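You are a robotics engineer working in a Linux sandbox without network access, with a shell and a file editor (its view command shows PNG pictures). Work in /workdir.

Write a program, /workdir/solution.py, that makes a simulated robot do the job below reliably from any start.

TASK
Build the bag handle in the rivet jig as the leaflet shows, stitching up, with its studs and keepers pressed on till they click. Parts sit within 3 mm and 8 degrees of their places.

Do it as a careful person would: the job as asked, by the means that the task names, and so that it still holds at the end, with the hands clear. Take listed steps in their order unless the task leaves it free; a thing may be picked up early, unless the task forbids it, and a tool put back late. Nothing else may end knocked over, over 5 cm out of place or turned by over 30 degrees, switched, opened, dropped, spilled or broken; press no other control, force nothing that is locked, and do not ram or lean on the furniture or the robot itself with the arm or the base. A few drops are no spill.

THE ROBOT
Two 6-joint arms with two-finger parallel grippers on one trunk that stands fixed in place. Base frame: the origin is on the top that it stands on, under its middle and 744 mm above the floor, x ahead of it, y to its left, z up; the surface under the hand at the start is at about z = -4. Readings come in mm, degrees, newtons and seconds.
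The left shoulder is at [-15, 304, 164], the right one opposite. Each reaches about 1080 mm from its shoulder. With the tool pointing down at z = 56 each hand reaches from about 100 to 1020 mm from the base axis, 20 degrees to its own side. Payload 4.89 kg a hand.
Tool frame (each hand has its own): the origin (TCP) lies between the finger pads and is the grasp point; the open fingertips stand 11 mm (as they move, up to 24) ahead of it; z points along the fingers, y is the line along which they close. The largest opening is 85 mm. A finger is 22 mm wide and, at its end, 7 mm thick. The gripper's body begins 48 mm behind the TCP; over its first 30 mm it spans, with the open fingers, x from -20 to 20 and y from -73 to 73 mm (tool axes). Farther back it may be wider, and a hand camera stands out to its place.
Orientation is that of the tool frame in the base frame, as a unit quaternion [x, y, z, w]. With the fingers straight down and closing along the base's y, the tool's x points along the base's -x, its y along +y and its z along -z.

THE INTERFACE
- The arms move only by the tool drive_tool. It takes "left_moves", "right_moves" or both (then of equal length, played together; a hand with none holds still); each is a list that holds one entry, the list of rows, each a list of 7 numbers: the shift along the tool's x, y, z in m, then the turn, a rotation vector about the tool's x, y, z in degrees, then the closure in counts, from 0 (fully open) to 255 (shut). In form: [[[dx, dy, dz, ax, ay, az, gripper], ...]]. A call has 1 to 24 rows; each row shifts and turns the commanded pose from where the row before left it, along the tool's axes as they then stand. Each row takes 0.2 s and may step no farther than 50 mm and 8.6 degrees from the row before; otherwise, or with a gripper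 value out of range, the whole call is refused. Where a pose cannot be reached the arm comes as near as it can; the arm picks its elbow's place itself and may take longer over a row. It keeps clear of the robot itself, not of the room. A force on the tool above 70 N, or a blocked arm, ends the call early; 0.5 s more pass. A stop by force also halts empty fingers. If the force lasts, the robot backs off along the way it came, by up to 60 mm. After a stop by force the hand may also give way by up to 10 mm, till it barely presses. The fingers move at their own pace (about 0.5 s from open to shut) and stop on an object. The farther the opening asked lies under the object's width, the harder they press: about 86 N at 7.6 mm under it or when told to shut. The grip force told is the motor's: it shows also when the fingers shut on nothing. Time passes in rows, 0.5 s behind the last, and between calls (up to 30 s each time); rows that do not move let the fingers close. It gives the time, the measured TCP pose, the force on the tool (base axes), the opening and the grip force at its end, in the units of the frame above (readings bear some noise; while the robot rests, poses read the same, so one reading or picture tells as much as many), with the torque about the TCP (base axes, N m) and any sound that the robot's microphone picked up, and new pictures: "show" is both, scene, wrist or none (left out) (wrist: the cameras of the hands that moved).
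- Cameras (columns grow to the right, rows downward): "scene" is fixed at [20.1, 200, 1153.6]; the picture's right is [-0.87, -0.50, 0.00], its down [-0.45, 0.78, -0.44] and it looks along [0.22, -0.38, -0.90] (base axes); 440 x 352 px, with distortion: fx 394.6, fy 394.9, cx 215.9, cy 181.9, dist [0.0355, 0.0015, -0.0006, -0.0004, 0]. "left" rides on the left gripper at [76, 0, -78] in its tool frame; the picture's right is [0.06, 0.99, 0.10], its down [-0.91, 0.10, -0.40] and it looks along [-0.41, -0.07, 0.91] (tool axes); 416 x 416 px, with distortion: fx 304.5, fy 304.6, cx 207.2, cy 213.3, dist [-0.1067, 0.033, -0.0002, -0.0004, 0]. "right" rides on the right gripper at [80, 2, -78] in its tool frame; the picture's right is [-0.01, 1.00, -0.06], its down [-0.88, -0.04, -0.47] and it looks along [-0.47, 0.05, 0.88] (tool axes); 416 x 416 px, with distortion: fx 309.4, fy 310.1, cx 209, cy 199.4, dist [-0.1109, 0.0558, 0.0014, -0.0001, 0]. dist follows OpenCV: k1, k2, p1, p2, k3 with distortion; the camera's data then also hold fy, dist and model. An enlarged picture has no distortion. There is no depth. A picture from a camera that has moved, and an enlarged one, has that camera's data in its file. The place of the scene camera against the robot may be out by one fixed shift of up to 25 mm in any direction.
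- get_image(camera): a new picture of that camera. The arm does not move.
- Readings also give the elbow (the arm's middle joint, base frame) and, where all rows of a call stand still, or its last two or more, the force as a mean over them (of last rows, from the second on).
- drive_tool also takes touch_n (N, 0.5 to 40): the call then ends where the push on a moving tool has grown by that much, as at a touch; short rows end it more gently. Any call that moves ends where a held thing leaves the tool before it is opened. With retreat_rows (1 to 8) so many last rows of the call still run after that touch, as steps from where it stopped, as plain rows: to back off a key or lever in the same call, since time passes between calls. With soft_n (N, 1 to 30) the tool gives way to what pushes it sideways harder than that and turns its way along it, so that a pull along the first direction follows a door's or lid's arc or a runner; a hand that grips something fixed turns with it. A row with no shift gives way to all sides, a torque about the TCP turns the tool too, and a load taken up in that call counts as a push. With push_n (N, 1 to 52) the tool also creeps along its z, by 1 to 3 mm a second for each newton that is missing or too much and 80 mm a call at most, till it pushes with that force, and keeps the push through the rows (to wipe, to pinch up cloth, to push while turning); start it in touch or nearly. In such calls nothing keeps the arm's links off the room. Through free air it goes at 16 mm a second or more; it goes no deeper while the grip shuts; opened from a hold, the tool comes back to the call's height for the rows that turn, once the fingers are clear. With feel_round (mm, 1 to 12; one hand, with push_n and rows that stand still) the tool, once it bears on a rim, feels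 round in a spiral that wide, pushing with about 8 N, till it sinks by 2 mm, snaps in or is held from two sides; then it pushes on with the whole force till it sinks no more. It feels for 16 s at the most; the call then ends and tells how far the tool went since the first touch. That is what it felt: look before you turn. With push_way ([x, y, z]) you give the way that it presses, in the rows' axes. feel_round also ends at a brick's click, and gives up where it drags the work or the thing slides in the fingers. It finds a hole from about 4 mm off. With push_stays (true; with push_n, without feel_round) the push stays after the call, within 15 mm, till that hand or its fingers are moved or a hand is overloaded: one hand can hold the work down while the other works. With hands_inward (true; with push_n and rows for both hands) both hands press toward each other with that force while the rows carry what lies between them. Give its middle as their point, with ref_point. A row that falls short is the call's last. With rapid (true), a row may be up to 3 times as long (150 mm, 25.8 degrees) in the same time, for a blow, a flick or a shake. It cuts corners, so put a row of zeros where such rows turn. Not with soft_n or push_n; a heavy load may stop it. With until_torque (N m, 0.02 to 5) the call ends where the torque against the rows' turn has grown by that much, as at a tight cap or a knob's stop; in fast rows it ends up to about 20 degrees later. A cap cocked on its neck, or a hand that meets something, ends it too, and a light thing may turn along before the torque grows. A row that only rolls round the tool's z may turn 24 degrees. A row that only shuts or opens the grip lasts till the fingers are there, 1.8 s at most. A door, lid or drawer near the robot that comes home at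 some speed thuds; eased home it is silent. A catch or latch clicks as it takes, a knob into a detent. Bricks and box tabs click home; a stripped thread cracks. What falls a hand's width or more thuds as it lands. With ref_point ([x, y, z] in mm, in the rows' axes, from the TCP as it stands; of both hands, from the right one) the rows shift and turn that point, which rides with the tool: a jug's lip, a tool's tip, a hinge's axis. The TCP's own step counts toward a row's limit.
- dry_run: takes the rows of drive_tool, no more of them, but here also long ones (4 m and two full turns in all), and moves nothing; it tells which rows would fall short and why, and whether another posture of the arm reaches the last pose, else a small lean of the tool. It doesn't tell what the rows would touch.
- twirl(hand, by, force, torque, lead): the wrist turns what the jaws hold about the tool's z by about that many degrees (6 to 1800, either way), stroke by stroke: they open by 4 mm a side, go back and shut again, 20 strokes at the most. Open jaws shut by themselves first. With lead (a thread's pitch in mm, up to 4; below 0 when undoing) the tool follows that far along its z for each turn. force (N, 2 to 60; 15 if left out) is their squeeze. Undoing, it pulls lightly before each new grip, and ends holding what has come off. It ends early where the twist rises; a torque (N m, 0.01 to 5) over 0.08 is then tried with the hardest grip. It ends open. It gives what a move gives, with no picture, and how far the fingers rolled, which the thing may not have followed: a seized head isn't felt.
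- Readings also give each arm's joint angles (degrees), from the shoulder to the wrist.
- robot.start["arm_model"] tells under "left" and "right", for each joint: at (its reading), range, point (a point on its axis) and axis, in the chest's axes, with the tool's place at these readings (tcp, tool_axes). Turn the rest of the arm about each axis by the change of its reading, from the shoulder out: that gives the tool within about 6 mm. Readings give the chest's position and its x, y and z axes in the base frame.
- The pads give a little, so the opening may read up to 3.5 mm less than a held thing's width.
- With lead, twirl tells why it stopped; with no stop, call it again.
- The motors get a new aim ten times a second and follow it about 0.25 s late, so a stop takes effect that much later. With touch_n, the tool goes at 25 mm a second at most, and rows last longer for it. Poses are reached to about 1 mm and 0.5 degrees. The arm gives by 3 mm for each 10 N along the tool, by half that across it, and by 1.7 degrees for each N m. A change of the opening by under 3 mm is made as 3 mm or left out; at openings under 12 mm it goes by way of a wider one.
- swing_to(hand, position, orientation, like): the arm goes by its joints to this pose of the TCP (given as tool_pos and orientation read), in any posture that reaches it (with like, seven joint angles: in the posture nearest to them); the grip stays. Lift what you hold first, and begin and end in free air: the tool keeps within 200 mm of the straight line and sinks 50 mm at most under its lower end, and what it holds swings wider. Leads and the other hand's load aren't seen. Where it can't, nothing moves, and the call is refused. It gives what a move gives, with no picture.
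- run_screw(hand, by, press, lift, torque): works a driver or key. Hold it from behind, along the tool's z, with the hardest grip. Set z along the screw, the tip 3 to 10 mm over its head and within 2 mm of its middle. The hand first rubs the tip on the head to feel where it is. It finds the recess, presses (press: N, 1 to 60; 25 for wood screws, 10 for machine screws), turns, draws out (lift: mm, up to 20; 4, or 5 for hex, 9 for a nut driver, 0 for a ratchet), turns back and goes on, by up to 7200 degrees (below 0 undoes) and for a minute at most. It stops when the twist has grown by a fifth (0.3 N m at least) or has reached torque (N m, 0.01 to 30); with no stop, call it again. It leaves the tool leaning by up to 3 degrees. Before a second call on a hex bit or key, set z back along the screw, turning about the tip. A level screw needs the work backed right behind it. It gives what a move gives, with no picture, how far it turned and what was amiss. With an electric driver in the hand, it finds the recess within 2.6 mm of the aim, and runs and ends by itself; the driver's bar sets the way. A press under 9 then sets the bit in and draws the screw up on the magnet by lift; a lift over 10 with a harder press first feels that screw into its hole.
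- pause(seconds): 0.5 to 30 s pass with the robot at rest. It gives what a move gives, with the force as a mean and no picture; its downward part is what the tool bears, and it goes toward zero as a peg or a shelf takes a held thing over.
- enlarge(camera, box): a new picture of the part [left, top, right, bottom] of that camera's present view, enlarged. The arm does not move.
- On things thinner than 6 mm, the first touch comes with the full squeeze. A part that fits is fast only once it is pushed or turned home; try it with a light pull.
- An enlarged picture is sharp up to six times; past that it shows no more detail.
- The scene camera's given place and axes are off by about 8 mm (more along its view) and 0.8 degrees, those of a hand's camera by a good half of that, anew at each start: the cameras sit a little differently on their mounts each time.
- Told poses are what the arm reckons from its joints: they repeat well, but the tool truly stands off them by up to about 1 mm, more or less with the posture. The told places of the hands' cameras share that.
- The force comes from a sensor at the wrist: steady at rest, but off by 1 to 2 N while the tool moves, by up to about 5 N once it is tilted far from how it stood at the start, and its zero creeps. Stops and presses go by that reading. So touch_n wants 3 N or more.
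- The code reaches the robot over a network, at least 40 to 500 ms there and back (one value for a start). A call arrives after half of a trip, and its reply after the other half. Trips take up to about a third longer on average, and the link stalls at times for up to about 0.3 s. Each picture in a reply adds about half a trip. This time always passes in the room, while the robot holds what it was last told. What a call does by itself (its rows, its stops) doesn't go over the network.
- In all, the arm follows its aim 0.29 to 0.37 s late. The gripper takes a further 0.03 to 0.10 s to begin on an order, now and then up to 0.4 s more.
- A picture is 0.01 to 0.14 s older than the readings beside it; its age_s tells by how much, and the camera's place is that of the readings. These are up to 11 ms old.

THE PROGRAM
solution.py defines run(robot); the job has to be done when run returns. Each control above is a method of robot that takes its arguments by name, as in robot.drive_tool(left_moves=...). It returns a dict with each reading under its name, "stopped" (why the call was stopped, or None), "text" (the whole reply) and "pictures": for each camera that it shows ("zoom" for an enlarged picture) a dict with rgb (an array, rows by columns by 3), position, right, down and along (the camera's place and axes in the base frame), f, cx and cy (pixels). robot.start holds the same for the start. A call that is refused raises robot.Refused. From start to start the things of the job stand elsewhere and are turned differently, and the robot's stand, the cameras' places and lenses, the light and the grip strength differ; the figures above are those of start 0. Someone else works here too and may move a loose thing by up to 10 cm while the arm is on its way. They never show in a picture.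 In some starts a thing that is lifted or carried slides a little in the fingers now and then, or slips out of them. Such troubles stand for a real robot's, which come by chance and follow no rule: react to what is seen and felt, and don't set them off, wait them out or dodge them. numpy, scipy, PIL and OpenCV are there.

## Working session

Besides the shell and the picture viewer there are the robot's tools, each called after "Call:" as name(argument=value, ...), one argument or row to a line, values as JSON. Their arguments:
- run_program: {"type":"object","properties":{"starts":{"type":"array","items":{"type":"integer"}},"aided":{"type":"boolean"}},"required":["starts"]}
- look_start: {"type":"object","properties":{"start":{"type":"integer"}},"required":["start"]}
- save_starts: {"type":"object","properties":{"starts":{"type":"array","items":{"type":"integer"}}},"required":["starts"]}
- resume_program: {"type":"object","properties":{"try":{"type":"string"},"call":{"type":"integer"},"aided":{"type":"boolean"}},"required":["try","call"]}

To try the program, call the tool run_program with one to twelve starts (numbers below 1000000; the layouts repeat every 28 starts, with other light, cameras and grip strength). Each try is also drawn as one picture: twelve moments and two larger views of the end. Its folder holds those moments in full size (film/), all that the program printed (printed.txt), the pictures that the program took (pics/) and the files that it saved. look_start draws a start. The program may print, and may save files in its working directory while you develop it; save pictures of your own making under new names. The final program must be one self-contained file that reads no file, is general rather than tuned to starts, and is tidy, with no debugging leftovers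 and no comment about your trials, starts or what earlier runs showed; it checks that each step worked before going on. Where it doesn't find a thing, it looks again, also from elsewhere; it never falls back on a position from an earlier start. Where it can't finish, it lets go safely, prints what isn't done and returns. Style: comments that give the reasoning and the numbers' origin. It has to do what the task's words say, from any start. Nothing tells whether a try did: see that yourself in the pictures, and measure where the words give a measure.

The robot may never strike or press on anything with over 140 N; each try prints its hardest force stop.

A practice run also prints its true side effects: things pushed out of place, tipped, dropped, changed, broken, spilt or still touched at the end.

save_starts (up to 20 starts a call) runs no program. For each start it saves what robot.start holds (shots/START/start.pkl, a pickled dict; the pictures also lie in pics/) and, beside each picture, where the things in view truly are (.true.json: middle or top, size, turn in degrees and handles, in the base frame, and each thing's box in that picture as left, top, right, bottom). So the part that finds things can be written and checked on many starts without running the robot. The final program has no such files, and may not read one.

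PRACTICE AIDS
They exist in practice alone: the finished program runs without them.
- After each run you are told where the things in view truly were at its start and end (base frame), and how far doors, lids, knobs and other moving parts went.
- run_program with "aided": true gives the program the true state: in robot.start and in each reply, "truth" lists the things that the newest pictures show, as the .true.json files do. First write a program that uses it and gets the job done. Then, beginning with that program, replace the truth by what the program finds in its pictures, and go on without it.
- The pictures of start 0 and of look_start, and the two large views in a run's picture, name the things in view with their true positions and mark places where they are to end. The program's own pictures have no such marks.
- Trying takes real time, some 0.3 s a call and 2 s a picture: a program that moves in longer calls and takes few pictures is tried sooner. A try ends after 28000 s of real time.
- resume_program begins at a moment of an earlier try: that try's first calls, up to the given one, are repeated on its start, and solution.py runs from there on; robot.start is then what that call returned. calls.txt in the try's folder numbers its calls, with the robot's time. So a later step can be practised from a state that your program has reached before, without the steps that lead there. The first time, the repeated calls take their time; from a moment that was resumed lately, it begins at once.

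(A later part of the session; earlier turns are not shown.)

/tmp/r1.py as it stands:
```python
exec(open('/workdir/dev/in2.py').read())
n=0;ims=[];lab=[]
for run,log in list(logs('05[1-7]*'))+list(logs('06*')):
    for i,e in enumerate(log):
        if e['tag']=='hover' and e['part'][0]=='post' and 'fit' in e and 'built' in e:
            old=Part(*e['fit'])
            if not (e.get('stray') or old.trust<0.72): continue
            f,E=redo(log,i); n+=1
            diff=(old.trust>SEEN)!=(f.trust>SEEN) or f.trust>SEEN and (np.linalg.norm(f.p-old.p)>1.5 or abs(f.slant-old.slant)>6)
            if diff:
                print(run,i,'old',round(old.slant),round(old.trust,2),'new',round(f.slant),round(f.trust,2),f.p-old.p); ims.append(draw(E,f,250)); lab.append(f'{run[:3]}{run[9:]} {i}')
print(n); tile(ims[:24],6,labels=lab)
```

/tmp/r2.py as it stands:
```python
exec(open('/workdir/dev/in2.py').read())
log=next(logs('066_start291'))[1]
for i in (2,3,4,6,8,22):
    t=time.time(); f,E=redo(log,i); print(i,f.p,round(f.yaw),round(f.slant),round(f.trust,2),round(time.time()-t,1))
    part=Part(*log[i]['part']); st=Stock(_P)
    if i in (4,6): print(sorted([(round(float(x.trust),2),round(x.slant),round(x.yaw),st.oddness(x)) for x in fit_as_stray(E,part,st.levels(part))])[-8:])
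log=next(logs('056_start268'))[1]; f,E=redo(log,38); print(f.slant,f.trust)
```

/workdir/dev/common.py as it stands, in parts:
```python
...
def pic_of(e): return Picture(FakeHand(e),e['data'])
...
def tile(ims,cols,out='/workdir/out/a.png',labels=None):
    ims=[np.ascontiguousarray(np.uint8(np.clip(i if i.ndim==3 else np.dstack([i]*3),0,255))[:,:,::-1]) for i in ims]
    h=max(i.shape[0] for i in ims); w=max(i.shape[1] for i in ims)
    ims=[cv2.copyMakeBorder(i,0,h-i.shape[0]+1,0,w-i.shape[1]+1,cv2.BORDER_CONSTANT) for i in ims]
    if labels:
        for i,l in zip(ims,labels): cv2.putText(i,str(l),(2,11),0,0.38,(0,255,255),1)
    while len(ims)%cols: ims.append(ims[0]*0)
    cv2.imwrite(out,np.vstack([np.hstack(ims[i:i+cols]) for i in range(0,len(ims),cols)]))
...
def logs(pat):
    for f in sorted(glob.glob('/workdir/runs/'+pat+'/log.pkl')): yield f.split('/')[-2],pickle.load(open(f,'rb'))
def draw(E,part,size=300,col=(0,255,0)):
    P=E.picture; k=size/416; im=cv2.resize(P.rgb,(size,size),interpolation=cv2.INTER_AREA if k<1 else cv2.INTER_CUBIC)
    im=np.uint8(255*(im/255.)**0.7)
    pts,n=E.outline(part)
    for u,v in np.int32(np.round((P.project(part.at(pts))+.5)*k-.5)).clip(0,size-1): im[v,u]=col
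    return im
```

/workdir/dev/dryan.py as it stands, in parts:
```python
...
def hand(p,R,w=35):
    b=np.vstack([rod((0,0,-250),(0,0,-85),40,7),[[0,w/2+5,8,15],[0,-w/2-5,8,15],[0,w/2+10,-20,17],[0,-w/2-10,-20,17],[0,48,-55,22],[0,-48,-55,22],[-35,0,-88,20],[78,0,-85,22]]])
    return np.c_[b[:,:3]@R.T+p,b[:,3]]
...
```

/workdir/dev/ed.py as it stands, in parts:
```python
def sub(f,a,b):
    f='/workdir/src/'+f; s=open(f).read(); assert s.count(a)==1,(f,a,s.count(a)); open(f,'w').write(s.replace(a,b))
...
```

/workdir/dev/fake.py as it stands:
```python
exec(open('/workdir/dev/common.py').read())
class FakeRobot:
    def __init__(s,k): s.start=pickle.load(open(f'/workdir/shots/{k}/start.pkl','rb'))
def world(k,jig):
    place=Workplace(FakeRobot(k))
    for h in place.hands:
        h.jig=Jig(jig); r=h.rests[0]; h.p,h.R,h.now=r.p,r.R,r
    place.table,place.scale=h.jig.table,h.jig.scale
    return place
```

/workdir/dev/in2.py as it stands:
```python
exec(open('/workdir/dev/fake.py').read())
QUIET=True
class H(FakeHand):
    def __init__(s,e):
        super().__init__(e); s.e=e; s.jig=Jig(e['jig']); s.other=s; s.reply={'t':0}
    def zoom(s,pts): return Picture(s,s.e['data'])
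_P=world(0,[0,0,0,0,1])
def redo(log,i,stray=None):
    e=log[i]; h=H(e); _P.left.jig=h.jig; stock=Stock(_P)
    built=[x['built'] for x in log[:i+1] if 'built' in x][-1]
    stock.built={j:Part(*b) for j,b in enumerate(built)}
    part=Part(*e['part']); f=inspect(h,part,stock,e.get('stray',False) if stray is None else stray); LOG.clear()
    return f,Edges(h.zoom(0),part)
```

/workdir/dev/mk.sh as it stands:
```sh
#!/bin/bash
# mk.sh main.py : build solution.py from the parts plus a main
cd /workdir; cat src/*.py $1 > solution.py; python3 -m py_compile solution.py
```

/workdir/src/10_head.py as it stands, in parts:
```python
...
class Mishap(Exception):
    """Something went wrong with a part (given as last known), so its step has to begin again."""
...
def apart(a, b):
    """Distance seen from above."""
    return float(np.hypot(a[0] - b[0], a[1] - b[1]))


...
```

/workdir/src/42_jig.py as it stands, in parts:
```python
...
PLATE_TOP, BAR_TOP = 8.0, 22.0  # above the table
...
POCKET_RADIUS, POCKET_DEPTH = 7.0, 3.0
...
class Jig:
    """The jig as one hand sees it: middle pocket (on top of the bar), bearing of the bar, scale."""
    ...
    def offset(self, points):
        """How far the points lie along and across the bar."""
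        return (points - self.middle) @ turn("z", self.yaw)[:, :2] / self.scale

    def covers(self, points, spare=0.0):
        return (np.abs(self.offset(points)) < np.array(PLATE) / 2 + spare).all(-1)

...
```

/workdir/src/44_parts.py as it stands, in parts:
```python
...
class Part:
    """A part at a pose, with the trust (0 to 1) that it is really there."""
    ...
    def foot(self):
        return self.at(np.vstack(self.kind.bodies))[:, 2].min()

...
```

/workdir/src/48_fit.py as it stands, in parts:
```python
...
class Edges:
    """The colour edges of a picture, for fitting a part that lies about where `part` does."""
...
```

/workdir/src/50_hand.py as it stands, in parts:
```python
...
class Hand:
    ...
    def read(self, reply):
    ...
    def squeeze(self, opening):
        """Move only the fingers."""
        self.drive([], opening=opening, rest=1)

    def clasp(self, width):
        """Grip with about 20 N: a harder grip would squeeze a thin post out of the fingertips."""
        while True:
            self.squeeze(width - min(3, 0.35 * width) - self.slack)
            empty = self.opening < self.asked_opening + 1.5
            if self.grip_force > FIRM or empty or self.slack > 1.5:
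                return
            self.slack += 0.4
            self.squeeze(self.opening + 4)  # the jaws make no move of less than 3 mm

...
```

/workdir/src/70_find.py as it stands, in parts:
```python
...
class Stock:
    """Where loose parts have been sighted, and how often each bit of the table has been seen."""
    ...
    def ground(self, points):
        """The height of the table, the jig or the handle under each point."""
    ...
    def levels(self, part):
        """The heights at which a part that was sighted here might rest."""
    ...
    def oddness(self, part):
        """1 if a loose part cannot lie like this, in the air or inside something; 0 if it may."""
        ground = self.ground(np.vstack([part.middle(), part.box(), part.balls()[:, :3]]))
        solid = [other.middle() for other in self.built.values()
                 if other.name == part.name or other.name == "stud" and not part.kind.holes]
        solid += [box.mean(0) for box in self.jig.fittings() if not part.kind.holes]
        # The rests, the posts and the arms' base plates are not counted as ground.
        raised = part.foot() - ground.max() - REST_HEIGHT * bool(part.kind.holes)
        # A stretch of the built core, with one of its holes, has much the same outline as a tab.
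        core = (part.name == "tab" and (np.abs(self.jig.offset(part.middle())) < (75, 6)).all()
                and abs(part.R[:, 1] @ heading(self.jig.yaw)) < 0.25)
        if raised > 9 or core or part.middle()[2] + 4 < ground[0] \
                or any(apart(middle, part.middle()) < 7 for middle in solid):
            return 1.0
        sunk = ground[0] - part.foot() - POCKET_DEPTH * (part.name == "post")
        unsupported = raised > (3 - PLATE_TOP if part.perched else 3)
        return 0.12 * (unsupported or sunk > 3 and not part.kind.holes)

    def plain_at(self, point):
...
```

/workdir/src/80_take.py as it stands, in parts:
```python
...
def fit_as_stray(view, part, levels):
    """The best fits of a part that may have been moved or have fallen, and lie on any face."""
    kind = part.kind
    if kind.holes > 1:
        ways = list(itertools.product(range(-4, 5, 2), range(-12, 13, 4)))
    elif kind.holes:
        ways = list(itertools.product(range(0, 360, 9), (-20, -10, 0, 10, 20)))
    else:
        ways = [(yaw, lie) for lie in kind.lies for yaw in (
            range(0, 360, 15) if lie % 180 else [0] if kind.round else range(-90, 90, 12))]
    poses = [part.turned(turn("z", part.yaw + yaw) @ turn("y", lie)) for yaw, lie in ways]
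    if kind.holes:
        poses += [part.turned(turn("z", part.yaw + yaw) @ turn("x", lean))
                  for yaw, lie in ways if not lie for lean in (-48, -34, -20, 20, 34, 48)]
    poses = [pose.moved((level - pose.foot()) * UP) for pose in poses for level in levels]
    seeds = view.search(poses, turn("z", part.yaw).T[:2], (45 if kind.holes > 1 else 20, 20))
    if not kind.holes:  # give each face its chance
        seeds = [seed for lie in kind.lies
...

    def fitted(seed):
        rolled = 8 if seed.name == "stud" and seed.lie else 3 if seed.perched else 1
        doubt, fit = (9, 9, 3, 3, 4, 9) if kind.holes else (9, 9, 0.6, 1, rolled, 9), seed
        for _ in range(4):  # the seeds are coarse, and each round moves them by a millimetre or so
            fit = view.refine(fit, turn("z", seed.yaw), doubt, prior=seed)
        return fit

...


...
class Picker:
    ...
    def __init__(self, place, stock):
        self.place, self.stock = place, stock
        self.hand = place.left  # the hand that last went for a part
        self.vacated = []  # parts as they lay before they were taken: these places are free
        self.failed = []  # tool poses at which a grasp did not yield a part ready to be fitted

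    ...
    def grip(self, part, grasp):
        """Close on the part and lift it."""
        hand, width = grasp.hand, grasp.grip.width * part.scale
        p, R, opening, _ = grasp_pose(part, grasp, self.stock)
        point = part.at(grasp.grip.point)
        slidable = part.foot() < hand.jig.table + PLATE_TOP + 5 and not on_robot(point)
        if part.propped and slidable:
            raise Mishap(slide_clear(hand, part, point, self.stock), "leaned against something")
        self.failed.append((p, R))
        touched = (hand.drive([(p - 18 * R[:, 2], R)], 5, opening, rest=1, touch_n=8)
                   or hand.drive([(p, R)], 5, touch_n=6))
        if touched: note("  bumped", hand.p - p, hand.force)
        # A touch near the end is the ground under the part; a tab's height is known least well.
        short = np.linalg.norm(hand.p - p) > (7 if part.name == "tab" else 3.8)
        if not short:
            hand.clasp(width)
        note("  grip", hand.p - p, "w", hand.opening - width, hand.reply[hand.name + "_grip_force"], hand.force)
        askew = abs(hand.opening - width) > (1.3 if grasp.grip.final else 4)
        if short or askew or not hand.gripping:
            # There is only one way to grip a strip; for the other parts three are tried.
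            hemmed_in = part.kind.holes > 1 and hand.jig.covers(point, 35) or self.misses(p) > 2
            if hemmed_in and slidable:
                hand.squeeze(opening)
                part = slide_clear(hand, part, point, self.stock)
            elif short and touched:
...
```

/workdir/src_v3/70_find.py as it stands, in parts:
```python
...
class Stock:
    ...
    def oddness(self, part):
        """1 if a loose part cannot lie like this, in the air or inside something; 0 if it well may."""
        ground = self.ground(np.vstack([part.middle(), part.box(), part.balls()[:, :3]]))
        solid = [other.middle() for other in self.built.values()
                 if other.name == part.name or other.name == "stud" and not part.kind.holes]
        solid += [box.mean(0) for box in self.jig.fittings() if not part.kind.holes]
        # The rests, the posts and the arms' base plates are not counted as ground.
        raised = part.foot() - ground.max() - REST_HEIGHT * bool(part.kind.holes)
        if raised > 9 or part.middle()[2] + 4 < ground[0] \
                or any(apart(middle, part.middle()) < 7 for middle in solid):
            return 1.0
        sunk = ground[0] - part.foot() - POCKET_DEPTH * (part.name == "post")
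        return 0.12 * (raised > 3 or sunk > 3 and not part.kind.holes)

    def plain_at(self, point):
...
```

```bash
cd /workdir && cat > /tmp/r3.py <<'E'
exec(open('/workdir/dev/in2.py').read())
log=next(logs('056_start268'))[1]; i=38; f,E=redo(log,i)
part=Part(*log[i]['part']); st=Stock(_P); print(st.jig.table, part.p)
for x in sorted(fit_as_stray(E,part,st.levels(part)),key=lambda x:-x.trust)[:8]: print(round(float(x.trust),2),round(x.slant),round(x.yaw),x.p,round(x.foot(),1),st.oddness(x))
E
python3 /tmp/r3.py; sed -n 1,75p src/42_jig.py
```

```text
0.06342802695583671 [ 308.48 -203.79   19.18]
0.89 116 2 [ 302.24 -204.17   34.81] 24.2 0.12
0.88 116 1 [ 303.88 -204.21   31.42] 21.1 0.12
0.78 135 -7 [ 308.41 -204.58   23.24] 8.1 1.0
0.78 120 1 [ 304.1  -204.25   31.12] 19.7 0.12
0.75 135 12 [ 308.35 -205.03   23.26] 8.1 1.0
0.73 148 -5 [ 307.74 -204.61   25.79] 8.1 1.0
0.7 148 10 [ 307.58 -204.53   25.78] 8.0 1.0
0.7 123 3 [ 309.18 -204.86   20.22] 7.9 1.0
# ---------------------------------------------------------------------------------------------
# The jig, and calibrating a hand camera on it
# ---------------------------------------------------------------------------------------------
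# Sizes of the kit, measured in calibrated close-ups. The whole kit comes a few percent larger or
# smaller; that one factor ("scale") is read off the spacing of the pockets.
PLATE = (396.0, 81.0)
PLATE_TOP, BAR_TOP = 8.0, 22.0  # above the table
POCKETS = np.array([-120.0, -55.0, 0.0, 55.0, 120.0])  # along the bar, from right to left
POCKET_RADIUS, POCKET_DEPTH = 7.0, 3.0
RIM_DEPTH = 0.8  # the rim that a pocket shows lies this far under the top that the fingers feel
GUIDES = corners((-132, -32, 32, 132), (-16, 16))  # pins, 8 by 6 mm, that flank the strips
SCREWS = corners((-186, 186), (-29, 29))


class Jig:
    """The jig as one hand sees it: middle pocket (on top of the bar), bearing of the bar, scale."""

    def __init__(self, numbers):
        self.numbers = np.array(numbers, float)
        self.middle, self.yaw, self.scale = self.numbers[:3], numbers[3], numbers[4]
        self.table = self.middle[2] - BAR_TOP * self.scale

    def at(self, points):
        """Base-frame places of points given along, across and above the bar."""
        return self.middle + self.scale * np.asarray(points) @ turn("z", self.yaw).T

    def pockets(self):
        return self.at(corners(POCKETS, [0], [-RIM_DEPTH]))

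    def offset(self, points):
        """How far the points lie along and across the bar."""
        return (points - self.middle) @ turn("z", self.yaw)[:, :2] / self.scale

    def covers(self, points, spare=0.0):
        return (np.abs(self.offset(points)) < np.array(PLATE) / 2 + spare).all(-1)

    def outward(self, point):
        """The direction that leads straight away from the edge of the plate nearest to a point."""
        offset = self.offset(point)
        axis = np.argmax(np.abs(offset) - np.array(PLATE) / 2)
        return np.sign(offset[axis]) * heading(self.yaw + 90 * axis)

    def slabs(self):
        """The corners of the plate and of the bar."""
        x, y = np.array(PLATE) / 2
        return [self.at(corners((-x, x), (-y, y), (-BAR_TOP, PLATE_TOP - BAR_TOP))),
                self.at(corners((-170, 170), (-12.5, 12.5), (PLATE_TOP - BAR_TOP, 0)))]

    def fittings(self):
        """The corners of the guides and of the screws."""
        boxes = [corners((x - 4, x + 4), (y - 3, y + 3), (-14, 11)) for x, y in GUIDES]
        boxes += [corners((x - 5, x + 5), (y - 5, y + 5), [-13]) for x, y in SCREWS]
        return [self.at(box) for box in boxes]

    def guides(self):
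        """Small balls up the edges of the guides."""
        edges = np.vstack([corners((x - 2.5, x + 2.5), (y - 1.5, y + 1.5), (-10, -3, 4, 9.5))
                           for x, y in GUIDES])
        return np.c_[self.at(edges), np.full(len(edges), 1.5)]

    def balls(self):
        """Balls along the rim of the plate, the edges of the bar and the guides."""
        x, y = np.array(PLATE) / 2 - 3
        rim = self.at([(x, y, -17), (x, -y, -17), (-x, -y, -17), (-x, y, -17), (x, y, -17)])
        bar = [self.at([(-163, side, -7), (163, side, -7)]) for side in (-5, 5)]
        return np.vstack([rods(*((a, b, 3, 70) for a, b in zip(rim, rim[1:])),
                               *((a, b, 7, 50) for a, b in bar)), self.guides()])


def rectangles(view, mask, least_area):
    """For each blob of the mask: middle, length, width, bearing, area, and if it is seen whole."""
    labels, _ = ndimage.label(mask)
    unseen = ndimage.binary_dilation(~view.seen, iterations=2, border_value=1)
    found = []
    for number, window in enumerate(ndimage.find_objects(labels), 1):
```

```bash
cd /workdir && cat > /tmp/e.py <<'E'
exec(open('/workdir/dev/ed.py').read())
sub('70_find.py','''        unsupported = raised > (3 - PLATE_TOP if part.perched else 3)
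        return 0.12 * (unsupported or sunk > 3 and not part.kind.holes)
''','''        return 0.12 * (raised > 3 or sunk > 3 and not part.kind.holes)
''')
sub('70_find.py','''        sunk = ground[0] - part.foot() - POCKET_DEPTH''','''        if part.perched and raised > 3 - PLATE_TOP:  # no known step is there to bear its upper end
            return 0.25
        sunk = ground[0] - part.foot() - POCKET_DEPTH''')
sub('80_take.py','''    if not kind.holes:  # give each face its chance
        seeds = [seed for lie in kind.lies
                 for seed in [seed for seed in seeds if seed.lie == lie][:40 // len(kind.lies)]]
''','''    faces = [[seed for seed in seeds if seed.lie == lie] for lie in kind.lies]
''')
sub('80_take.py','''    return map(fitted, seeds[:12 if kind.holes else 40])
''','''    return [fitted(seed) for face in faces for seed in face[:5 if part.name == "stud" else 12]]
''')
E
python3 /tmp/e.py; python3 /tmp/r2.py | grep -v '^\['; sed -i "s/^for run,log in list.*/for run,log in itertools.chain(logs('05[1-7]*'),logs('06*')):/; s/e\['part'\]\[0\]=='post'/e['part'][0] in sys.argv[1:]/; s#labels=lab)#labels=lab,out='/workdir/out/'+sys.argv[1]+'.png')#" /tmp/r1.py; export OMP_NUM_THREADS=1; (timeout 560 python3 -u /tmp/r1.py post > /tmp/r1a.txt 2>&1 &) ; timeout 560 python3 -u /tmp/r1.py keeper stud tab black beige core > /tmp/r1b.txt 2>&1; cat /tmp/r1a.txt /tmp/r1b.txt
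```

```text
2 [ 308.3  -204.74   11.89] -18 136 0.88 3.8
3 [ 310.48 -205.52    4.96] -13 0 0.64 3.8
4 [ 308.09 -204.51   12.2 ] -18 136 0.66 3.7
6 [ 307.5  -204.56   12.22] -17 134 0.69 3.8
8 [ 394.61 -329.05    4.27] -205 104 0.52 3.6
22 [314.16 312.66   4.45] 67 89 0.6 3.7
11.987677105880035 0.7830188679245284
Still running in the background as job /tmp/bash_jobs.1000/95ef3ea59e60 (pid 18610).
```

```bash
cat /tmp/r1a.txt; echo; cat /tmp/r1b.txt
```

```text
056_start268 38 old 11 0.82 new 12 0.78 [ 1.41 -0.18 -2.97]
057_start10 111 old 104 0.59 new 90 0.67 [ 0.73 -0.59 -0.81]
057_start10 112 old 104 0.55 new 90 0.72 [ 0.32 -0.62 -0.98]
057_start16 42 old 104 0.59 new 90 0.72 [ 0.46  0.71 -3.95]
057_start16 64 old 104 0.61 new 90 0.63 [ 0.09  1.11 -0.55]

051_start243 108 old 0 0.71 new 86 0.8 [4.24 1.66 7.31]
051_start243 115 old 100 0.64 new 87 1.09 [-5.27 -1.17 -1.47]
051_start245 125 old 1 0.53 new 0 0.0 [-15.78   8.54   0.02]
051_start249 112 old 0 1.01 new 179 1.03 [ 1.28 -0.34  5.79]
051_start249 118 old 0 0.57 new 107 0.62 [-27.03  -0.89   1.8 ]
051_start249 153 old 180 0.54 new 180 0.53 [ 0.35  0.45 -0.65]
```

```bash
cd /workdir && cat dev/main_d.py && dev/mk.sh dev/main_d.py
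```

```text
DROPS = dict(post=3, tab=4, core=2, beige=1, black=1)
_carry = carry
_dice = np.random.default_rng(int(time.time()))
def carry(hand, seat):
    """Practice only: let the part fall somewhere on the way, to exercise the recovery."""
    if DROPS.get(seat.name, 0) > (2 if seat.name == "tab" and seat.along < 0 else 0):
        DROPS[seat.name] -= 1
        for goal in seated(hand.jig, seat):
            p, R = pose_for(hand.held, goal)
            hand.other.park()
            path = hand.route(p + (OVER_POSTS - seat.up) * UP, R)
            if path:
                k = int(len(path) * _dice.uniform(0, 1) ** 0.6) + 1
                hand.drive(path[:k], 25, rest=1)
                note("DROP", seat.name, k, len(path), hand.p)
                hand.squeeze(hand.opening + 8)
    return _carry(hand, seat)


def run(robot):
    global QUIET
    QUIET = True
    place, builder = Workplace(robot), None
    try:
        order = place.read_leaflet()
        rough = place.find_jig()
        for hand in place.hands:
            place.calibrate(hand, rough)
            rough = hand.jig
        builder = Builder(place, order)
        builder.steps = builder.steps[:11]; builder.build()
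        print("built", round(place.left.reply["t"]))
    except (Failed, robot.Refused) as reason:
        print("FAILED", reason, builder and [s.name for s in builder.to_do()])
    finally:
        try:
            for hand in place.hands:
                hand.park()
        finally:
            pickle.dump(LOG, open('log.pkl', 'wb')); pickle.dump(TRACE, open('trace.pkl', 'wb')); open('notes.txt', 'w').write('\n'.join(NOTES) + '\n')
```

Call:
run_program(
  starts=[1,3,6,12,14,19],
)

```text
start 1: the program ran to its end; ended at 1630 s after 849 calls; force stops 0; side effects: none; picture: runs/068_start1/film.png
truly, at the start (base frame, mm): stitched black top strip middle [231.0, 293.0, 12.0], turned -159.0 degrees; red core strip middle [209.0, 345.0, 12.0], turned -162.0 degrees; beige lining strip middle [249.0, 229.0, 12.0], turned 13.0 degrees; brown ring tab middle [311.0, -393.0, 12.0], turned -64.0 degrees; brown ring tab middle [367.0, -355.0, 12.0], turned -63.0 degrees; brass rivet post middle [385.0, -91.0, 2.0], turned -113.0 degrees; brass rivet post middle [414.0, -452.0, 2.0], turned -13.0 degrees; brass rivet post middle [279.0, -551.0, 2.0], turned 115.0 degrees; brass rivet post middle [613.0, -335.0, 2.0], turned -150.0 degrees; brass keeper middle [335.0, 115.0, -2.0], turned 4.0 degrees; brass keeper middle [557.0, -408.0, -2.0], turned 5.0 degrees; silver dome stud middle [359.0, -152.0, -1.0], turned -131.0 degrees; silver dome stud middle [422.0, -230.0, -1.0], turned 172.0 degrees; silver dome stud middle [541.0, -309.0, -1.0], turned 142.0 degrees; silver dome stud middle [463.0, -111.0, -1.0], turned 56.0 degrees; silver dome stud middle [495.0, -289.0, -1.0], turned -72.0 degrees
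truly, at the end (base frame, mm): stitched black top strip middle [281.0, -66.0, 17.0], turned -78.0 degrees; red core strip middle [318.0, -120.0, 18.0], turned -94.0 degrees; beige lining strip middle [249.0, 229.0, 12.0], turned 13.0 degrees; brown ring tab middle [311.0, -393.0, 12.0], turned -64.0 degrees; brown ring tab middle [367.0, -355.0, 12.0], turned -63.0 degrees; brass rivet post middle [294.0, -123.0, 22.0], turned -128.0 degrees; brass rivet post middle [307.0, -190.0, 22.0], turned -124.0 degrees; brass rivet post middle [270.0, -10.0, 22.0], turned 22.0 degrees; brass rivet post middle [282.0, -66.0, 22.0], turned -63.0 degrees; brass keeper middle [335.0, 115.0, -2.0], turned 4.0 degrees; brass keeper middle [557.0, -408.0, -2.0], turned 5.0 degrees; silver dome stud middle [359.0, -152.0, -1.0], turned -131.0 degrees; silver dome stud middle [425.0, -230.0, -1.0], turned 173.0 degrees; silver dome stud middle [541.0, -309.0, -1.0], turned 142.0 degrees; silver dome stud middle [463.0, -111.0, -1.0], turned 56.0 degrees; silver dome stud middle [495.0, -289.0, -1.0], turned -72.0 degrees
Trying again: the rivet post slipped out of the fingers.
Trying again: the rivet post slipped out of the fingers.
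Trying again: the rivet post slipped out of the fingers.
Trying again: the stitched strip slipped out of the fingers.
Trying again: the core strip slipped out of the fingers.
Trying again: the core strip leaned against something.
Trying again: the core strip leaned against something.
Trying again: the core strip leaned against something.
Trying again: the core strip leaned against something.
Trying again: the core strip leaned against something.
Trying again: the core strip leaned against something.
Trying again: the core strip leaned against something.
Trying again: the core strip leaned against something.
Trying again: the core strip leaned against something.
Trying again: the core strip leaned against something.
Trying again: the core strip leaned against something.
Trying again: the core strip leaned against something.
Trying again: the core strip leaned against something.
Trying again: the core strip leaned against something.
Trying again: the core strip leaned against something.
FAILED the core strip leaned against something ['core', 'tab', 'tab', 'beige', 'stud']

start 3: the program ran to its end; ended at 1960 s after 1010 calls; force stops 0; side effects: none; picture: runs/068_start3/film.png
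truly, at the start (base frame, mm): beige lining strip middle [247.0, 255.0, 19.0], turned -177.0 degrees; red core strip middle [248.0, 372.0, 19.0], turned -178.0 degrees; stitched black top strip middle [239.0, 312.0, 19.0], turned -169.0 degrees; brown ring tab middle [395.0, -351.0, 18.0], turned -45.0 degrees; brown ring tab middle [441.0, -305.0, 18.0], turned -22.0 degrees; brass rivet post middle [490.0, -413.0, 8.0], turned -31.0 degrees; brass rivet post middle [416.0, -141.0, 8.0], turned -131.0 degrees; brass rivet post middle [253.0, -366.0, 8.0], turned -110.0 degrees; brass rivet post middle [500.0, -63.0, 8.0], turned -5.0 degrees; brass rivet post middle [462.0, -484.0, 8.0], turned -157.0 degrees; brass keeper middle [539.0, -270.0, 4.0], turned -26.0 degrees; brass keeper middle [292.0, -472.0, 4.0], turned 141.0 degrees; silver dome stud middle [286.0, -333.0, 5.0], turned 119.0 degrees; silver dome stud middle [567.0, -311.0, 5.0], turned -42.0 degrees; silver dome stud middle [664.0, -354.0, 5.0], turned -116.0 degrees; silver dome stud middle [383.0, -496.0, 5.0], turned -28.0 degrees
truly, at the end (base frame, mm): beige lining strip middle [295.0, -57.0, 23.0], turned -79.0 degrees; red core strip middle [295.0, -56.0, 26.0], turned 101.0 degrees; stitched black top strip middle [295.0, -57.0, 30.0], turned -79.0 degrees; brown ring tab middle [269.0, 81.0, 26.0], turned 101.0 degrees; brown ring tab middle [321.0, -195.0, 26.0], turned -80.0 degrees; brass rivet post middle [318.0, -176.0, 27.0], turned -4.0 degrees; brass rivet post middle [272.0, 62.0, 27.0], turned -89.0 degrees; brass rivet post middle [305.0, -111.0, 27.0], turned 16.0 degrees; brass rivet post middle [295.0, -56.0, 27.0], turned -90.0 degrees; brass keeper middle [539.0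, -270.0, 4.0], turned -26.0 degrees; brass keeper middle [292.0, -472.0, 4.0], turned 141.0 degrees; silver dome stud middle [318.0, -176.0, 38.0], turned 90.0 degrees; silver dome stud middle [567.0, -311.0, 5.0], turned -42.0 degrees; silver dome stud middle [664.0, -354.0, 5.0], turned -116.0 degrees; silver dome stud middle [118.0, -151.0, 5.0], turned 22.0 degrees; silver dome stud middle [383.0, -496.0, 5.0], turned -28.0 degrees
Trying again: the rivet post slipped out of the fingers.
Trying again: the rivet post slipped out of the fingers.
Trying again: the rivet post slipped out of the fingers.
Trying again: the beige strip slipped out of the fingers.
Trying again: the beige strip could not be got between the fingers.
Trying again: the core strip slipped out of the fingers.
Trying again: the core strip slipped out of the fingers.
Trying again: the core strip could not be got between the fingers.
Trying again: the ring tab slipped out of the fingers.
Trying again: the ring tab slipped out of the fingers.
Trying again: the ring tab leaned against something.
Trying again: the ring tab could not be got between the fingers.
Trying again: the ring tab could not be got between the fingers.
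Trying again: the ring tab slipped out of the fingers.
Trying again: the ring tab slipped out of the fingers.
Trying again: the ring tab slipped out of the fingers.
Trying again: the stitched strip slipped out of the fingers.
Trying again: the stitched strip could not be got between the fingers.
Trying again: the stitched strip slipped out of the fingers.
built 1954

start 6: the program ran to its end; ended at 2705 s after 1207 calls; force stops 0; side effects: none; picture: runs/068_start6/film.png
truly, at the start (base frame, mm): beige lining strip middle [315.0, 396.0, 19.0], turned -8.0 degrees; red core strip middle [324.0, 515.0, 19.0], turned 178.0 degrees; stitched black top strip middle [318.0, 451.0, 19.0], turned -13.0 degrees; brown ring tab middle [113.0, -147.0, 18.0], turned -131.0 degrees; brass rivet post middle [421.0, 249.0, 8.0], turned 37.0 degrees; brass rivet post middle [441.0, 212.0, 8.0], turned 33.0 degrees; brass keeper middle [178.0, -178.0, 4.0], turned 163.0 degrees; brass keeper middle [368.0, 84.0, 4.0], turned -3.0 degrees; silver dome stud middle [387.0, -44.0, 5.0], turned -75.0 degrees; silver dome stud middle [74.0, -12.0, 5.0], turned 161.0 degrees; silver dome stud middle [328.0, -155.0, 5.0], turned -116.0 degrees; leaflet middle [568.0, -12.0, 131.0], turned -102.0 degrees; leather rest middle [319.0, 452.0, 8.0], turned -93.0 degrees
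truly, at the end (base frame, mm): beige lining strip middle [267.0, 106.0, 21.0], turned -101.0 degrees; red core strip middle [267.0, 106.0, 25.0], turned -101.0 degrees; stitched black top strip middle [317.0, 450.0, 19.0], turned -12.0 degrees; brown ring tab middle [259.0, 221.0, 14.0], turned 53.0 degrees; brown ring tab middle [241.0, -28.0, 25.0], turned -95.0 degrees; brass rivet post middle [244.0, -8.0, 26.0], turned 74.0 degrees; brass keeper middle [178.0, -178.0, 4.0], turned 163.0 degrees; brass keeper middle [374.0, 85.0, 4.0], turned 0.0 degrees; silver dome stud middle [138.0, 95.0, 5.0], turned -173.0 degrees; silver dome stud middle [74.0, -12.0, 5.0], turned 161.0 degrees; leather rest middle [319.0, 452.0, 8.0], turned -93.0 degrees
Trying again: the rivet post slipped out of the fingers.
Trying again: the rivet post could not be got between the fingers.
Trying again: the rivet post slipped out of the fingers.
Trying again: the rivet post slipped out of the fingers.
Trying again: the beige strip slipped out of the fingers.
Trying again: the beige strip could not be got between the fingers.
Trying again: the core strip slipped out of the fingers.
Trying again: the core strip slipped out of the fingers.
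Trying again: the ring tab slipped out of the fingers.
Trying again: the ring tab leaned against something.
Trying again: the ring tab slipped out of the fingers.
Trying again: the ring tab slipped out of the fingers.
Trying again: the ring tab leaned against something.
Trying again: the ring tab leaned against something.
Trying again: the ring tab leaned against something.
Trying again: the ring tab leaned against something.
Trying again: the ring tab leaned against something.
Trying again: the ring tab leaned against something.
Trying again: the ring tab leaned against something.
Trying again: the ring tab leaned against something.
Trying again: the ring tab leaned against something.
Trying again: the ring tab leaned against something.
Trying again: the ring tab leaned against something.
Trying again: the ring tab leaned against something.
FAILED the ring tab leaned against something ['tab', 'black', 'stud']

start 12: the program ran to its end; ended at 2401 s after 1143 calls; force stops 1, the hardest at 93 N; side effects: none; picture: runs/068_start12/film.png
truly, at the start (base frame, mm): beige lining strip middle [212.0, 215.0, 12.0], turned 30.0 degrees; red core strip middle [134.0, 301.0, 12.0], turned -148.0 degrees; stitched black top strip middle [168.0, 259.0, 12.0], turned 31.0 degrees; brown ring tab middle [276.0, -442.0, 11.0], turned -107.0 degrees; brown ring tab middle [335.0, -427.0, 11.0], turned -75.0 degrees; brass rivet post middle [618.0, -341.0, 1.0], turned -107.0 degrees; brass rivet post middle [432.0, 68.0, 1.0], turned 92.0 degrees; brass rivet post middle [430.0, -396.0, 1.0], turned 163.0 degrees; brass rivet post middle [368.0, -157.0, 1.0], turned -130.0 degrees; brass rivet post middle [195.0, -211.0, 1.0], turned 15.0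 degrees; brass keeper middle [284.0, -537.0, -3.0], turned 76.0 degrees; brass keeper middle [503.0, -315.0, -3.0], turned 21.0 degrees; silver dome stud middle [466.0, -318.0, -2.0], turned 58.0 degrees; silver dome stud middle [154.0, -97.0, -2.0], turned 70.0 degrees; silver dome stud middle [397.0, -545.0, -2.0], turned 9.0 degrees; silver dome stud middle [539.0, -357.0, -2.0], turned 34.0 degrees
truly, at the end (base frame, mm): beige lining strip middle [265.0, -94.0, 14.0], turned 105.0 degrees; red core strip middle [265.0, -95.0, 18.0], turned -76.0 degrees; stitched black top strip middle [264.0, -94.0, 21.0], turned -76.0 degrees; brown ring tab middle [298.0, -223.0, 18.0], turned -76.0 degrees; brown ring tab middle [232.0, 37.0, 18.0], turned 99.0 degrees; brass rivet post middle [252.0, -44.0, 19.0], turned -64.0 degrees; brass rivet post middle [236.0, 17.0, 19.0], turned -87.0 degrees; brass rivet post middle [264.0, -95.0, 19.0], turned -132.0 degrees; brass rivet post middle [293.0, -205.0, 19.0], turned 48.0 degrees; brass keeper middle [284.0, -537.0, -3.0], turned 76.0 degrees; brass keeper middle [503.0, -315.0, -3.0], turned 21.0 degrees; silver dome stud middle [466.0, -318.0, -2.0], turned 58.0 degrees; silver dome stud middle [154.0, -97.0, -2.0], turned 70.0 degrees; silver dome stud middle [293.0, -205.0, 29.0], turned 70.0 degrees; silver dome stud middle [539.0, -357.0, -2.0], turned 34.0 degrees; silver dome stud middle [406.0, -431.0, -2.0], turned -30.0 degrees
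Trying again: the rivet post is not seen in its seat.
Trying again: the rivet post could not be got between the fingers.
Trying again: the rivet post could not be got between the fingers.
Trying again: the rivet post slipped out of the fingers.
Trying again: the rivet post slipped out of the fingers.
Trying again: the rivet post could not be got between the fingers.
Trying again: the rivet post is not seen in its seat.
Trying again: the beige strip slipped out of the fingers.
Trying again: the beige strip slipped out of the fingers.
Trying again: the beige strip slipped out of the fingers.
Trying again: the core strip slipped out of the fingers.
Trying again: the core strip slipped out of the fingers.
Trying again: the core strip could not be got between the fingers.
Trying again: the core strip leaned against something.
Trying again: the core strip leaned against something.
Trying again: the core strip could not be got between the fingers.
Trying again: the core strip could not be got between the fingers.
Trying again: the core strip could not be got between the fingers.
Trying again: the ring tab slipped out of the fingers.
Trying again: the ring tab slipped out of the fingers.
Trying again: the ring tab slipped out of the fingers.
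Trying again: the stitched strip slipped out of the fingers.
Trying again: the stitched strip lay with its stitching down.
built 2368

start 14: the program ran to its end; ended at 2191 s after 1011 calls; force stops 0; side effects: none; picture: runs/068_start14/film.png
truly, at the start (base frame, mm): stitched black top strip middle [272.0, 288.0, 16.0], turned -180.0 degrees; red core strip middle [273.0, 406.0, 16.0], turned 12.0 degrees; beige lining strip middle [272.0, 344.0, 16.0], turned -175.0 degrees; brown ring tab middle [401.0, -244.0, 17.0], turned -70.0 degrees; brown ring tab middle [456.0, -223.0, 17.0], turned -70.0 degrees; brass rivet post middle [268.0, -375.0, 7.0], turned -141.0 degrees; brass rivet post middle [426.0, 23.0, 7.0], turned 106.0 degrees; brass rivet post middle [319.0, -293.0, 7.0], turned 151.0 degrees; brass rivet post middle [389.0, -330.0, 7.0], turned -142.0 degrees; brass rivet post middle [547.0, -166.0, 7.0], turned -160.0 degrees; brass keeper middle [225.0, -326.0, 3.0], turned 70.0 degrees; brass keeper middle [382.0, -83.0, 3.0], turned -124.0 degrees; silver dome stud middle [360.0, 39.0, 4.0], turned -109.0 degrees; silver dome stud middle [357.0, -480.0, 4.0], turned -89.0 degrees; silver dome stud middle [434.0, 80.0, 4.0], turned -13.0 degrees; silver dome stud middle [340.0, 15.0, 4.0], turned -127.0 degrees
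truly, at the end (base frame, mm): stitched black top strip middle [275.0, 1.0, 22.0], turned -76.0 degrees; red core strip middle [275.0, 2.0, 26.0], turned 104.0 degrees; beige lining strip middle [275.0, 2.0, 29.0], turned -76.0 degrees; brown ring tab middle [239.0, 145.0, 26.0], turned 104.0 degrees; brown ring tab middle [310.0, -143.0, 26.0], turned -76.0 degrees; brass rivet post middle [261.0, 58.0, 27.0], turned -153.0 degrees; brass rivet post middle [275.0, 1.0, 27.0], turned 120.0 degrees; brass rivet post middle [244.0, 124.0, 27.0], turned 137.0 degrees; brass rivet post middle [305.0, -122.0, 27.0], turned -65.0 degrees; brass rivet post middle [289.0, -55.0, 27.0], turned -120.0 degrees; brass keeper middle [225.0, -325.0, 3.0], turned 65.0 degrees; brass keeper middle [380.0, -82.0, 3.0], turned -125.0 degrees; silver dome stud middle [360.0, 39.0, 4.0], turned -109.0 degrees; silver dome stud middle [357.0, -480.0, 4.0], turned -89.0 degrees; silver dome stud middle [106.0, 12.0, 4.0], turned 87.0 degrees; silver dome stud middle [434.0, 80.0, 4.0], turned -13.0 degrees
Trying again: the rivet post slipped out of the fingers.
Trying again: the rivet post slipped out of the fingers.
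Trying again: the rivet post could not be got between the fingers.
Trying again: the rivet post could not be got between the fingers.
Trying again: the rivet post slipped out of the fingers.
Trying again: the rivet post could not be got between the fingers.
Trying again: the rivet post does not go into its seat.
Trying again: the rivet post slipped out of the fingers.
Trying again: the core strip slipped out of the fingers.
Trying again: the core strip slipped out of the fingers.
Trying again: the core strip could not be got between the fingers.
Trying again: the core strip leaned against something.
Trying again: the ring tab slipped out of the fingers.
Trying again: the ring tab slipped out of the fingers.
Trying again: the ring tab slipped out of the fingers.
Trying again: the ring tab slipped out of the fingers.
Trying again: the beige strip slipped out of the fingers.
Trying again: the beige strip slipped out of the fingers.
Trying again: the ring tab is no longer in its seat.
built 2122

start 19: the program ran to its end; ended at 1435 s after 778 calls; force stops 0; side effects: none; picture: runs/068_start19/film.png
truly, at the start (base frame, mm): stitched black top strip middle [205.0, 219.0, 18.0], turned 3.0 degrees; beige lining strip middle [197.0, 276.0, 18.0], turned -175.0 degrees; brown ring tab middle [176.0, -282.0, 17.0], turned -106.0 degrees; brown ring tab middle [226.0, -311.0, 17.0], turned -130.0 degrees; brass rivet post middle [380.0, 77.0, 7.0], turned -50.0 degrees; brass rivet post middle [412.0, 27.0, 7.0], turned 77.0 degrees; brass rivet post middle [340.0, -447.0, 7.0], turned 32.0 degrees; brass keeper middle [445.0, -64.0, 3.0], turned -76.0 degrees; brass keeper middle [584.0, -287.0, 3.0], turned 79.0 degrees; silver dome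 stud middle [403.0, -462.0, 4.0], turned 159.0 degrees; silver dome stud middle [483.0, -219.0, 4.0], turned 80.0 degrees; silver dome stud middle [480.0, -369.0, 4.0], turned 130.0 degrees; leaflet middle [626.0, 18.0, 128.0], turned -78.0 degrees; tab rest middle [206.0, -287.0, 7.0], turned -106.0 degrees
truly, at the end (base frame, mm): 
Trying again: the rivet post slipped out of the fingers.
Trying again: the rivet post slipped out of the fingers.
Trying again: the rivet post slipped out of the fingers.
Trying again: the stitched strip slipped out of the fingers.
Trying again: the core strip slipped out of the fingers.
Trying again: the core strip slipped out of the fingers.
Trying again: the ring tab slipped out of the fingers.
Trying again: the ring tab slipped out of the fingers.
Trying again: the ring tab could not be got between the fingers.
Trying again: the ring tab leaned against something.
Trying again: the ring tab slipped out of the fingers.
Trying again: the beige strip slipped out of the fingers.
Trying again: the beige strip could not be got between the fingers.
built 1371
```

```bash
cd /workdir && grep -E "inspect|DRAG" runs/068_start1/notes.txt | tail -42 | head -14 | cut -c1-150; echo; grep -E "inspect|DRAG" runs/068_start6/notes.txt | tail -14 | cut -c1-150; echo; grep -B6 -A4 "passed its limit" runs/068_start12/notes.txt | cut -c1-170
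```

```text
inspect 115 core [ 316.23 -119.15   14.38] [-26.3   -1.31   3.6 ] yaw 2.04 slant 46.52 trust 0.0 0.95 stray
inspect 116 core [ 315.97 -119.73   16.22] [-0.26 -0.58  1.84] yaw -1.89 slant 48.62 trust 0.78 0.88 stray
DRAG [28.27  3.06 11.3 ] [ 0.3 -0.4  0.6]
inspect 119 core [ 316.42 -154.79   47.41] [-25.86 -37.01  36.62] yaw 8.07 slant 8.1 trust 0.0 0.41 stray
inspect 120 core [ 316.98 -118.98   18.18] [2.54 3.13 8.6 ] yaw -9.54 slant 48.5 trust 0.29 0.98 stray
inspect 121 core [ 315.98 -119.69   15.84] [-1.   -0.71 -2.34] yaw -0.38 slant 48.5 trust 0.92 0.92 stray
DRAG [29.87  1.75 15.97] [ 0.3 -0.2  0.7]
inspect 124 core [ 315.34 -158.3    38.68] [-26.97 -40.1   27.9 ] yaw 8.27 slant 5.49 trust 0.0 0.4 stray
inspect 125 core [ 317.21 -119.48   17.67] [-3.16  7.77  8.09] yaw -9.93 slant 48.3 trust 0.4 0.99 stray
inspect 126 core [ 316.02 -120.02   16.05] [-1.19 -0.54 -1.62] yaw -0.07 slant 48.3 trust 0.91 0.91 stray
DRAG [29.73  2.26 14.95] [0.6 0.  1.1]
inspect 129 core [ 316.33 -119.53   15.37] [-26.    -1.28   4.59] yaw 0.97 slant 47.16 trust 0.0 0.95 stray
inspect 130 core [ 315.78 -119.45   15.75] [-0.55  0.08  0.38] yaw -0.59 slant 47.17 trust 0.92 0.92 stray
DRAG [28.52  1.31 16.5 ] [ 0.6 -0.2  0.8]

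inspect 216 tab [247.47 215.83  45.57] [22.28  0.27 33.09] yaw -9.46 slant 47.69 trust 0.0 0.25 stray
inspect 219 tab [251.45 202.44   9.87] [-1.37 -2.94 -6.91] yaw -13.45 slant 33.14 trust 0.38 0.84 stray
inspect 220 tab [250.74 202.74  10.01] [-0.71  0.31  0.14] yaw -0.14 slant 33.14 trust 0.93 0.93 stray
DRAG [-28.     6.57  10.6 ] [ 1.4 -0.2 -1. ]
inspect 223 tab [241.67 200.58  49.44] [17.04 -8.17 38.24] yaw -0.28 slant 22.01 trust 0.0 0.48 stray
inspect 226 tab [248.85 201.2    1.12] [  2.63  -5.3  -15.66] yaw 7.93 slant 24.17 trust 0.27 0.58 stray
inspect 227 tab [251.36 204.64   2.59] [2.51 3.44 1.47] yaw -4.9 slant 32.41 trust -0.41 0.74 stray
DRAG [-24.97   9.37  17.95] [0.8 0.8 4.3]
inspect 230 tab [230.81 219.13   3.05] [ 4.19  5.   -0.24] yaw 2.58 slant 0.0 trust 0.0 0.0 stray
inspect 235 tab [249.7  170.7   13.39] [ 7.09  3.92 -3.4 ] yaw -3.66 slant 0.0 trust 0.0 0.0 stray
inspect 238 tab [380.55  72.45  19.76] [15.78 11.71  2.98] yaw 6.15 slant 19.92 trust 0.0 0.29 stray
inspect 246 tab [249.96 204.51   9.65] [  8.72 -23.27  -7.13] yaw 79.62 slant 35.49 trust 0.2 0.88 stray
inspect 247 tab [248.88 203.1    9.02] [-1.08 -1.41 -0.62] yaw 2.12 slant 23.13 trust 0.72 0.8 stray
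DRAG [-24.64  12.86  10.99] [0.2 0.  5. ]

  grip [ 0.11 -0.2  -0.02] w 21.09 95.5 [8.8 2.9 1. ]
MISHAP the rivet post could not be got between the fingers [ 295.7 -218.1   37.9] 328.0
view 41 right [ 250.03 -107.98  170.51] 1242 t 335.0
view 42 right [ 351.96 -187.68  219.43] 1189 t 345.2
hover post 1.0 [ 295.81 -218.8    19.29] right 0 13 -7 (215, 0, 0) t 353.0
inspect 43 post [ 295.4  -218.03   19.25] [-0.41  0.77 -0.04] yaw -1.91 slant 104.0 trust 0.67 0.67 stray
   >> 365.0 stopped in row 1 (right hand): the force on the tool passed its limit at 93 N (the readings are from after the stop)
  grip [-4.93 -4.89  1.48] w 5.49 68.7 [-3.4 -2.7 -0.8]
MISHAP the rivet post could not be got between the fingers [ 285.2 -217.2   39.4] 365.0
view 44 right [ 334.83 -294.17  172.06] 1240 t 372.3
view 45 right [ 277.91 -202.09  209.74] 1181 t 382.6
```

```bash
cd /workdir && cat > /tmp/s2.py <<'E'
exec(open('/workdir/dev/in2.py').read())
ims=[];lab=[]
for run,ids in (('068_start1',(115,116,121)),('068_start6',(220,227,246)),('068_start12',(40,43))):
    log=next(logs(run))[1]
    for i in ids:
        e=log[i]; f=Part(*e['fit']); ims.append(draw(Edges(pic_of(e),f),f,340)); lab.append(f'{run[9:]}:{i}'); print(run,i,Jig(e['jig']).offset(f.p),f.foot()-Jig(e['jig']).table,f.R[2])
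tile(ims,4,labels=lab)
E
python3 /tmp/s2.py
```

```text
068_start1 115 [-55.58 -22.31] 0.8547997852474278 [-0.14  0.71  0.69]
068_start1 116 [-56.07 -21.96] 0.4034032880434584 [-0.16  0.73  0.66]
068_start1 121 [-56.03 -21.97] 0.9425577144911017 [-0.15  0.73  0.66]
068_start6 220 [94.51 36.53] 1.6388229322553958 [ 0.2  -0.51  0.84]
068_start6 227 [97.26 35.58] -4.588376751477371 [ 0.13 -0.52  0.84]
068_start6 246 [96.15 37.68] 1.2671918479235273 [ 0.17 -0.56  0.81]
068_start12 40 [-134.76    1.35] 20.338968447599335 [-0.97 -0.   -0.24]
068_start12 43 [-133.87    1.56] 20.293050497982108 [-0.97 -0.   -0.24]
```

View /workdir/out/a.png

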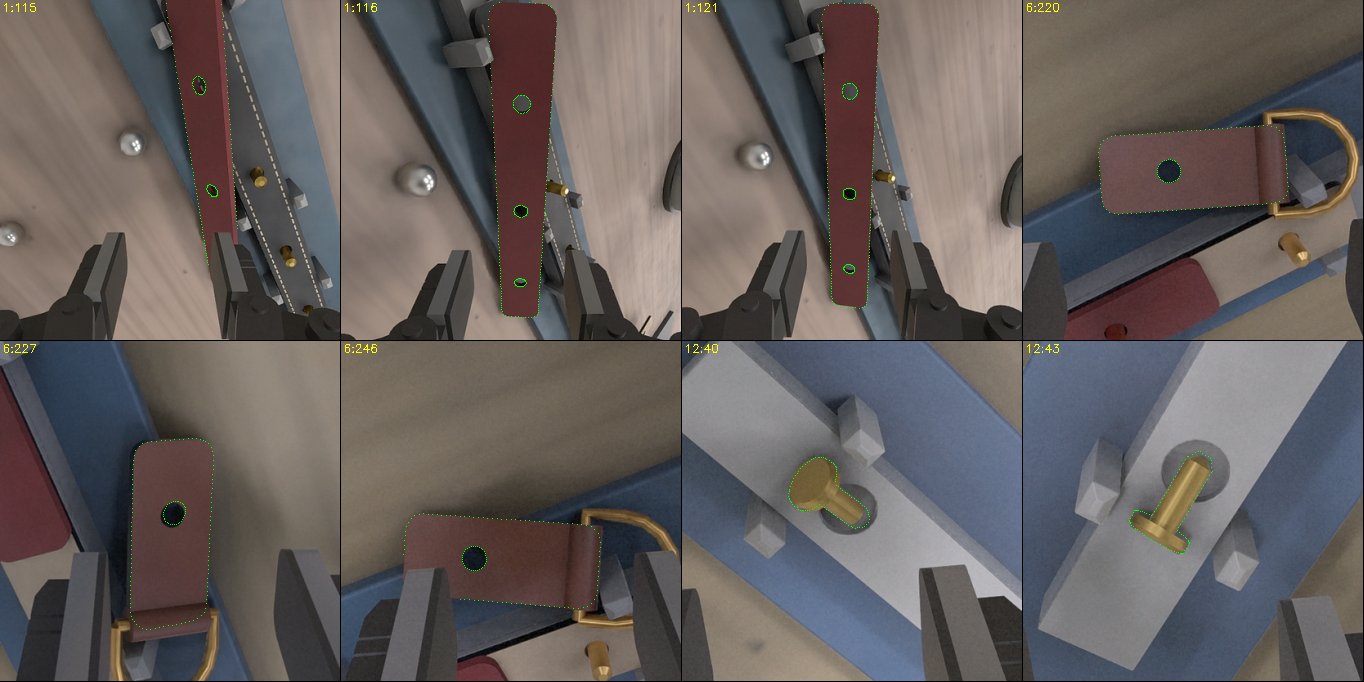

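```bash
cd /workdir && cat > /tmp/e.py <<'E'
exec(open('/workdir/dev/ed.py').read())
sub('80_take.py','''        if part.propped and slidable:
            raise Mishap(''','''        caught = sum(apart(point, old) < 8 for old in self.slid) > 1  # then it has to be lifted out
        if part.propped and slidable and not caught:
            self.slid.append(point)
            raise Mishap(''')
sub('80_take.py','''        self.failed = []  # tool poses''','''        self.slid = []  # where leaning parts lay before it was tried to slide them flat
        self.failed = []  # tool poses''')
sub('80_take.py','''        if not short:
            hand.clasp(width)
''','''        if not (short or hand.jig.covers(point, 30) and hand.close_in(width + 4)):
            hand.clasp(width)
''')
sub('50_hand.py','''    def clasp(self, width):
''','''    def close_in(self, opening):
        """Close little by little. Returns whether a finger has met something fixed on the way."""
        before = self.force
        while self.asked_opening > opening + 4:
            self.squeeze(self.asked_opening - 4)
            if abs((self.force - before) @ self.R[:, 1]) > 20:
                return True
        return False

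    def clasp(self, width):
''')
E
python3 /tmp/e.py; grep -E "MISHAP" runs/068_start1/notes.txt | sed -n 5,8p; grep -E "MISHAP" runs/068_start6/notes.txt | tail -12 | head -3;  grep -E "^view" runs/068_start1/notes.txt | awk '$2>=113 && $2<=114'; grep -E "^view" runs/068_start6/notes.txt | awk '$2>=217 && $2<=218'
```

```text
MISHAP the core strip slipped out of the fingers [ 329.6 -124.5  116.4] 909.0
MISHAP the core strip leaned against something [ 347.5 -119.    27.1] 957.2
MISHAP the core strip leaned against something [ 347.6 -117.3   31.7] 996.5
MISHAP the core strip leaned against something [ 347.5 -116.6   30.5] 1042.9
MISHAP the ring tab leaned against something [232.  205.5  26.2] 1424.2
MISHAP the ring tab leaned against something [231.6 207.   26.8] 1494.0
MISHAP the ring tab leaned against something [232.4 207.4  31.3] 1561.5
view 113 right [221.43 -68.7  252.91] 1145 t 1049.5
view 114 right [ 450.86 -311.98  286.51] 1017 t 1054.8
view 217 left [311.37 121.23 293.94] 872 t 2274.7
view 218 left [335.53 550.25 323.96] 693 t 2280.2
```

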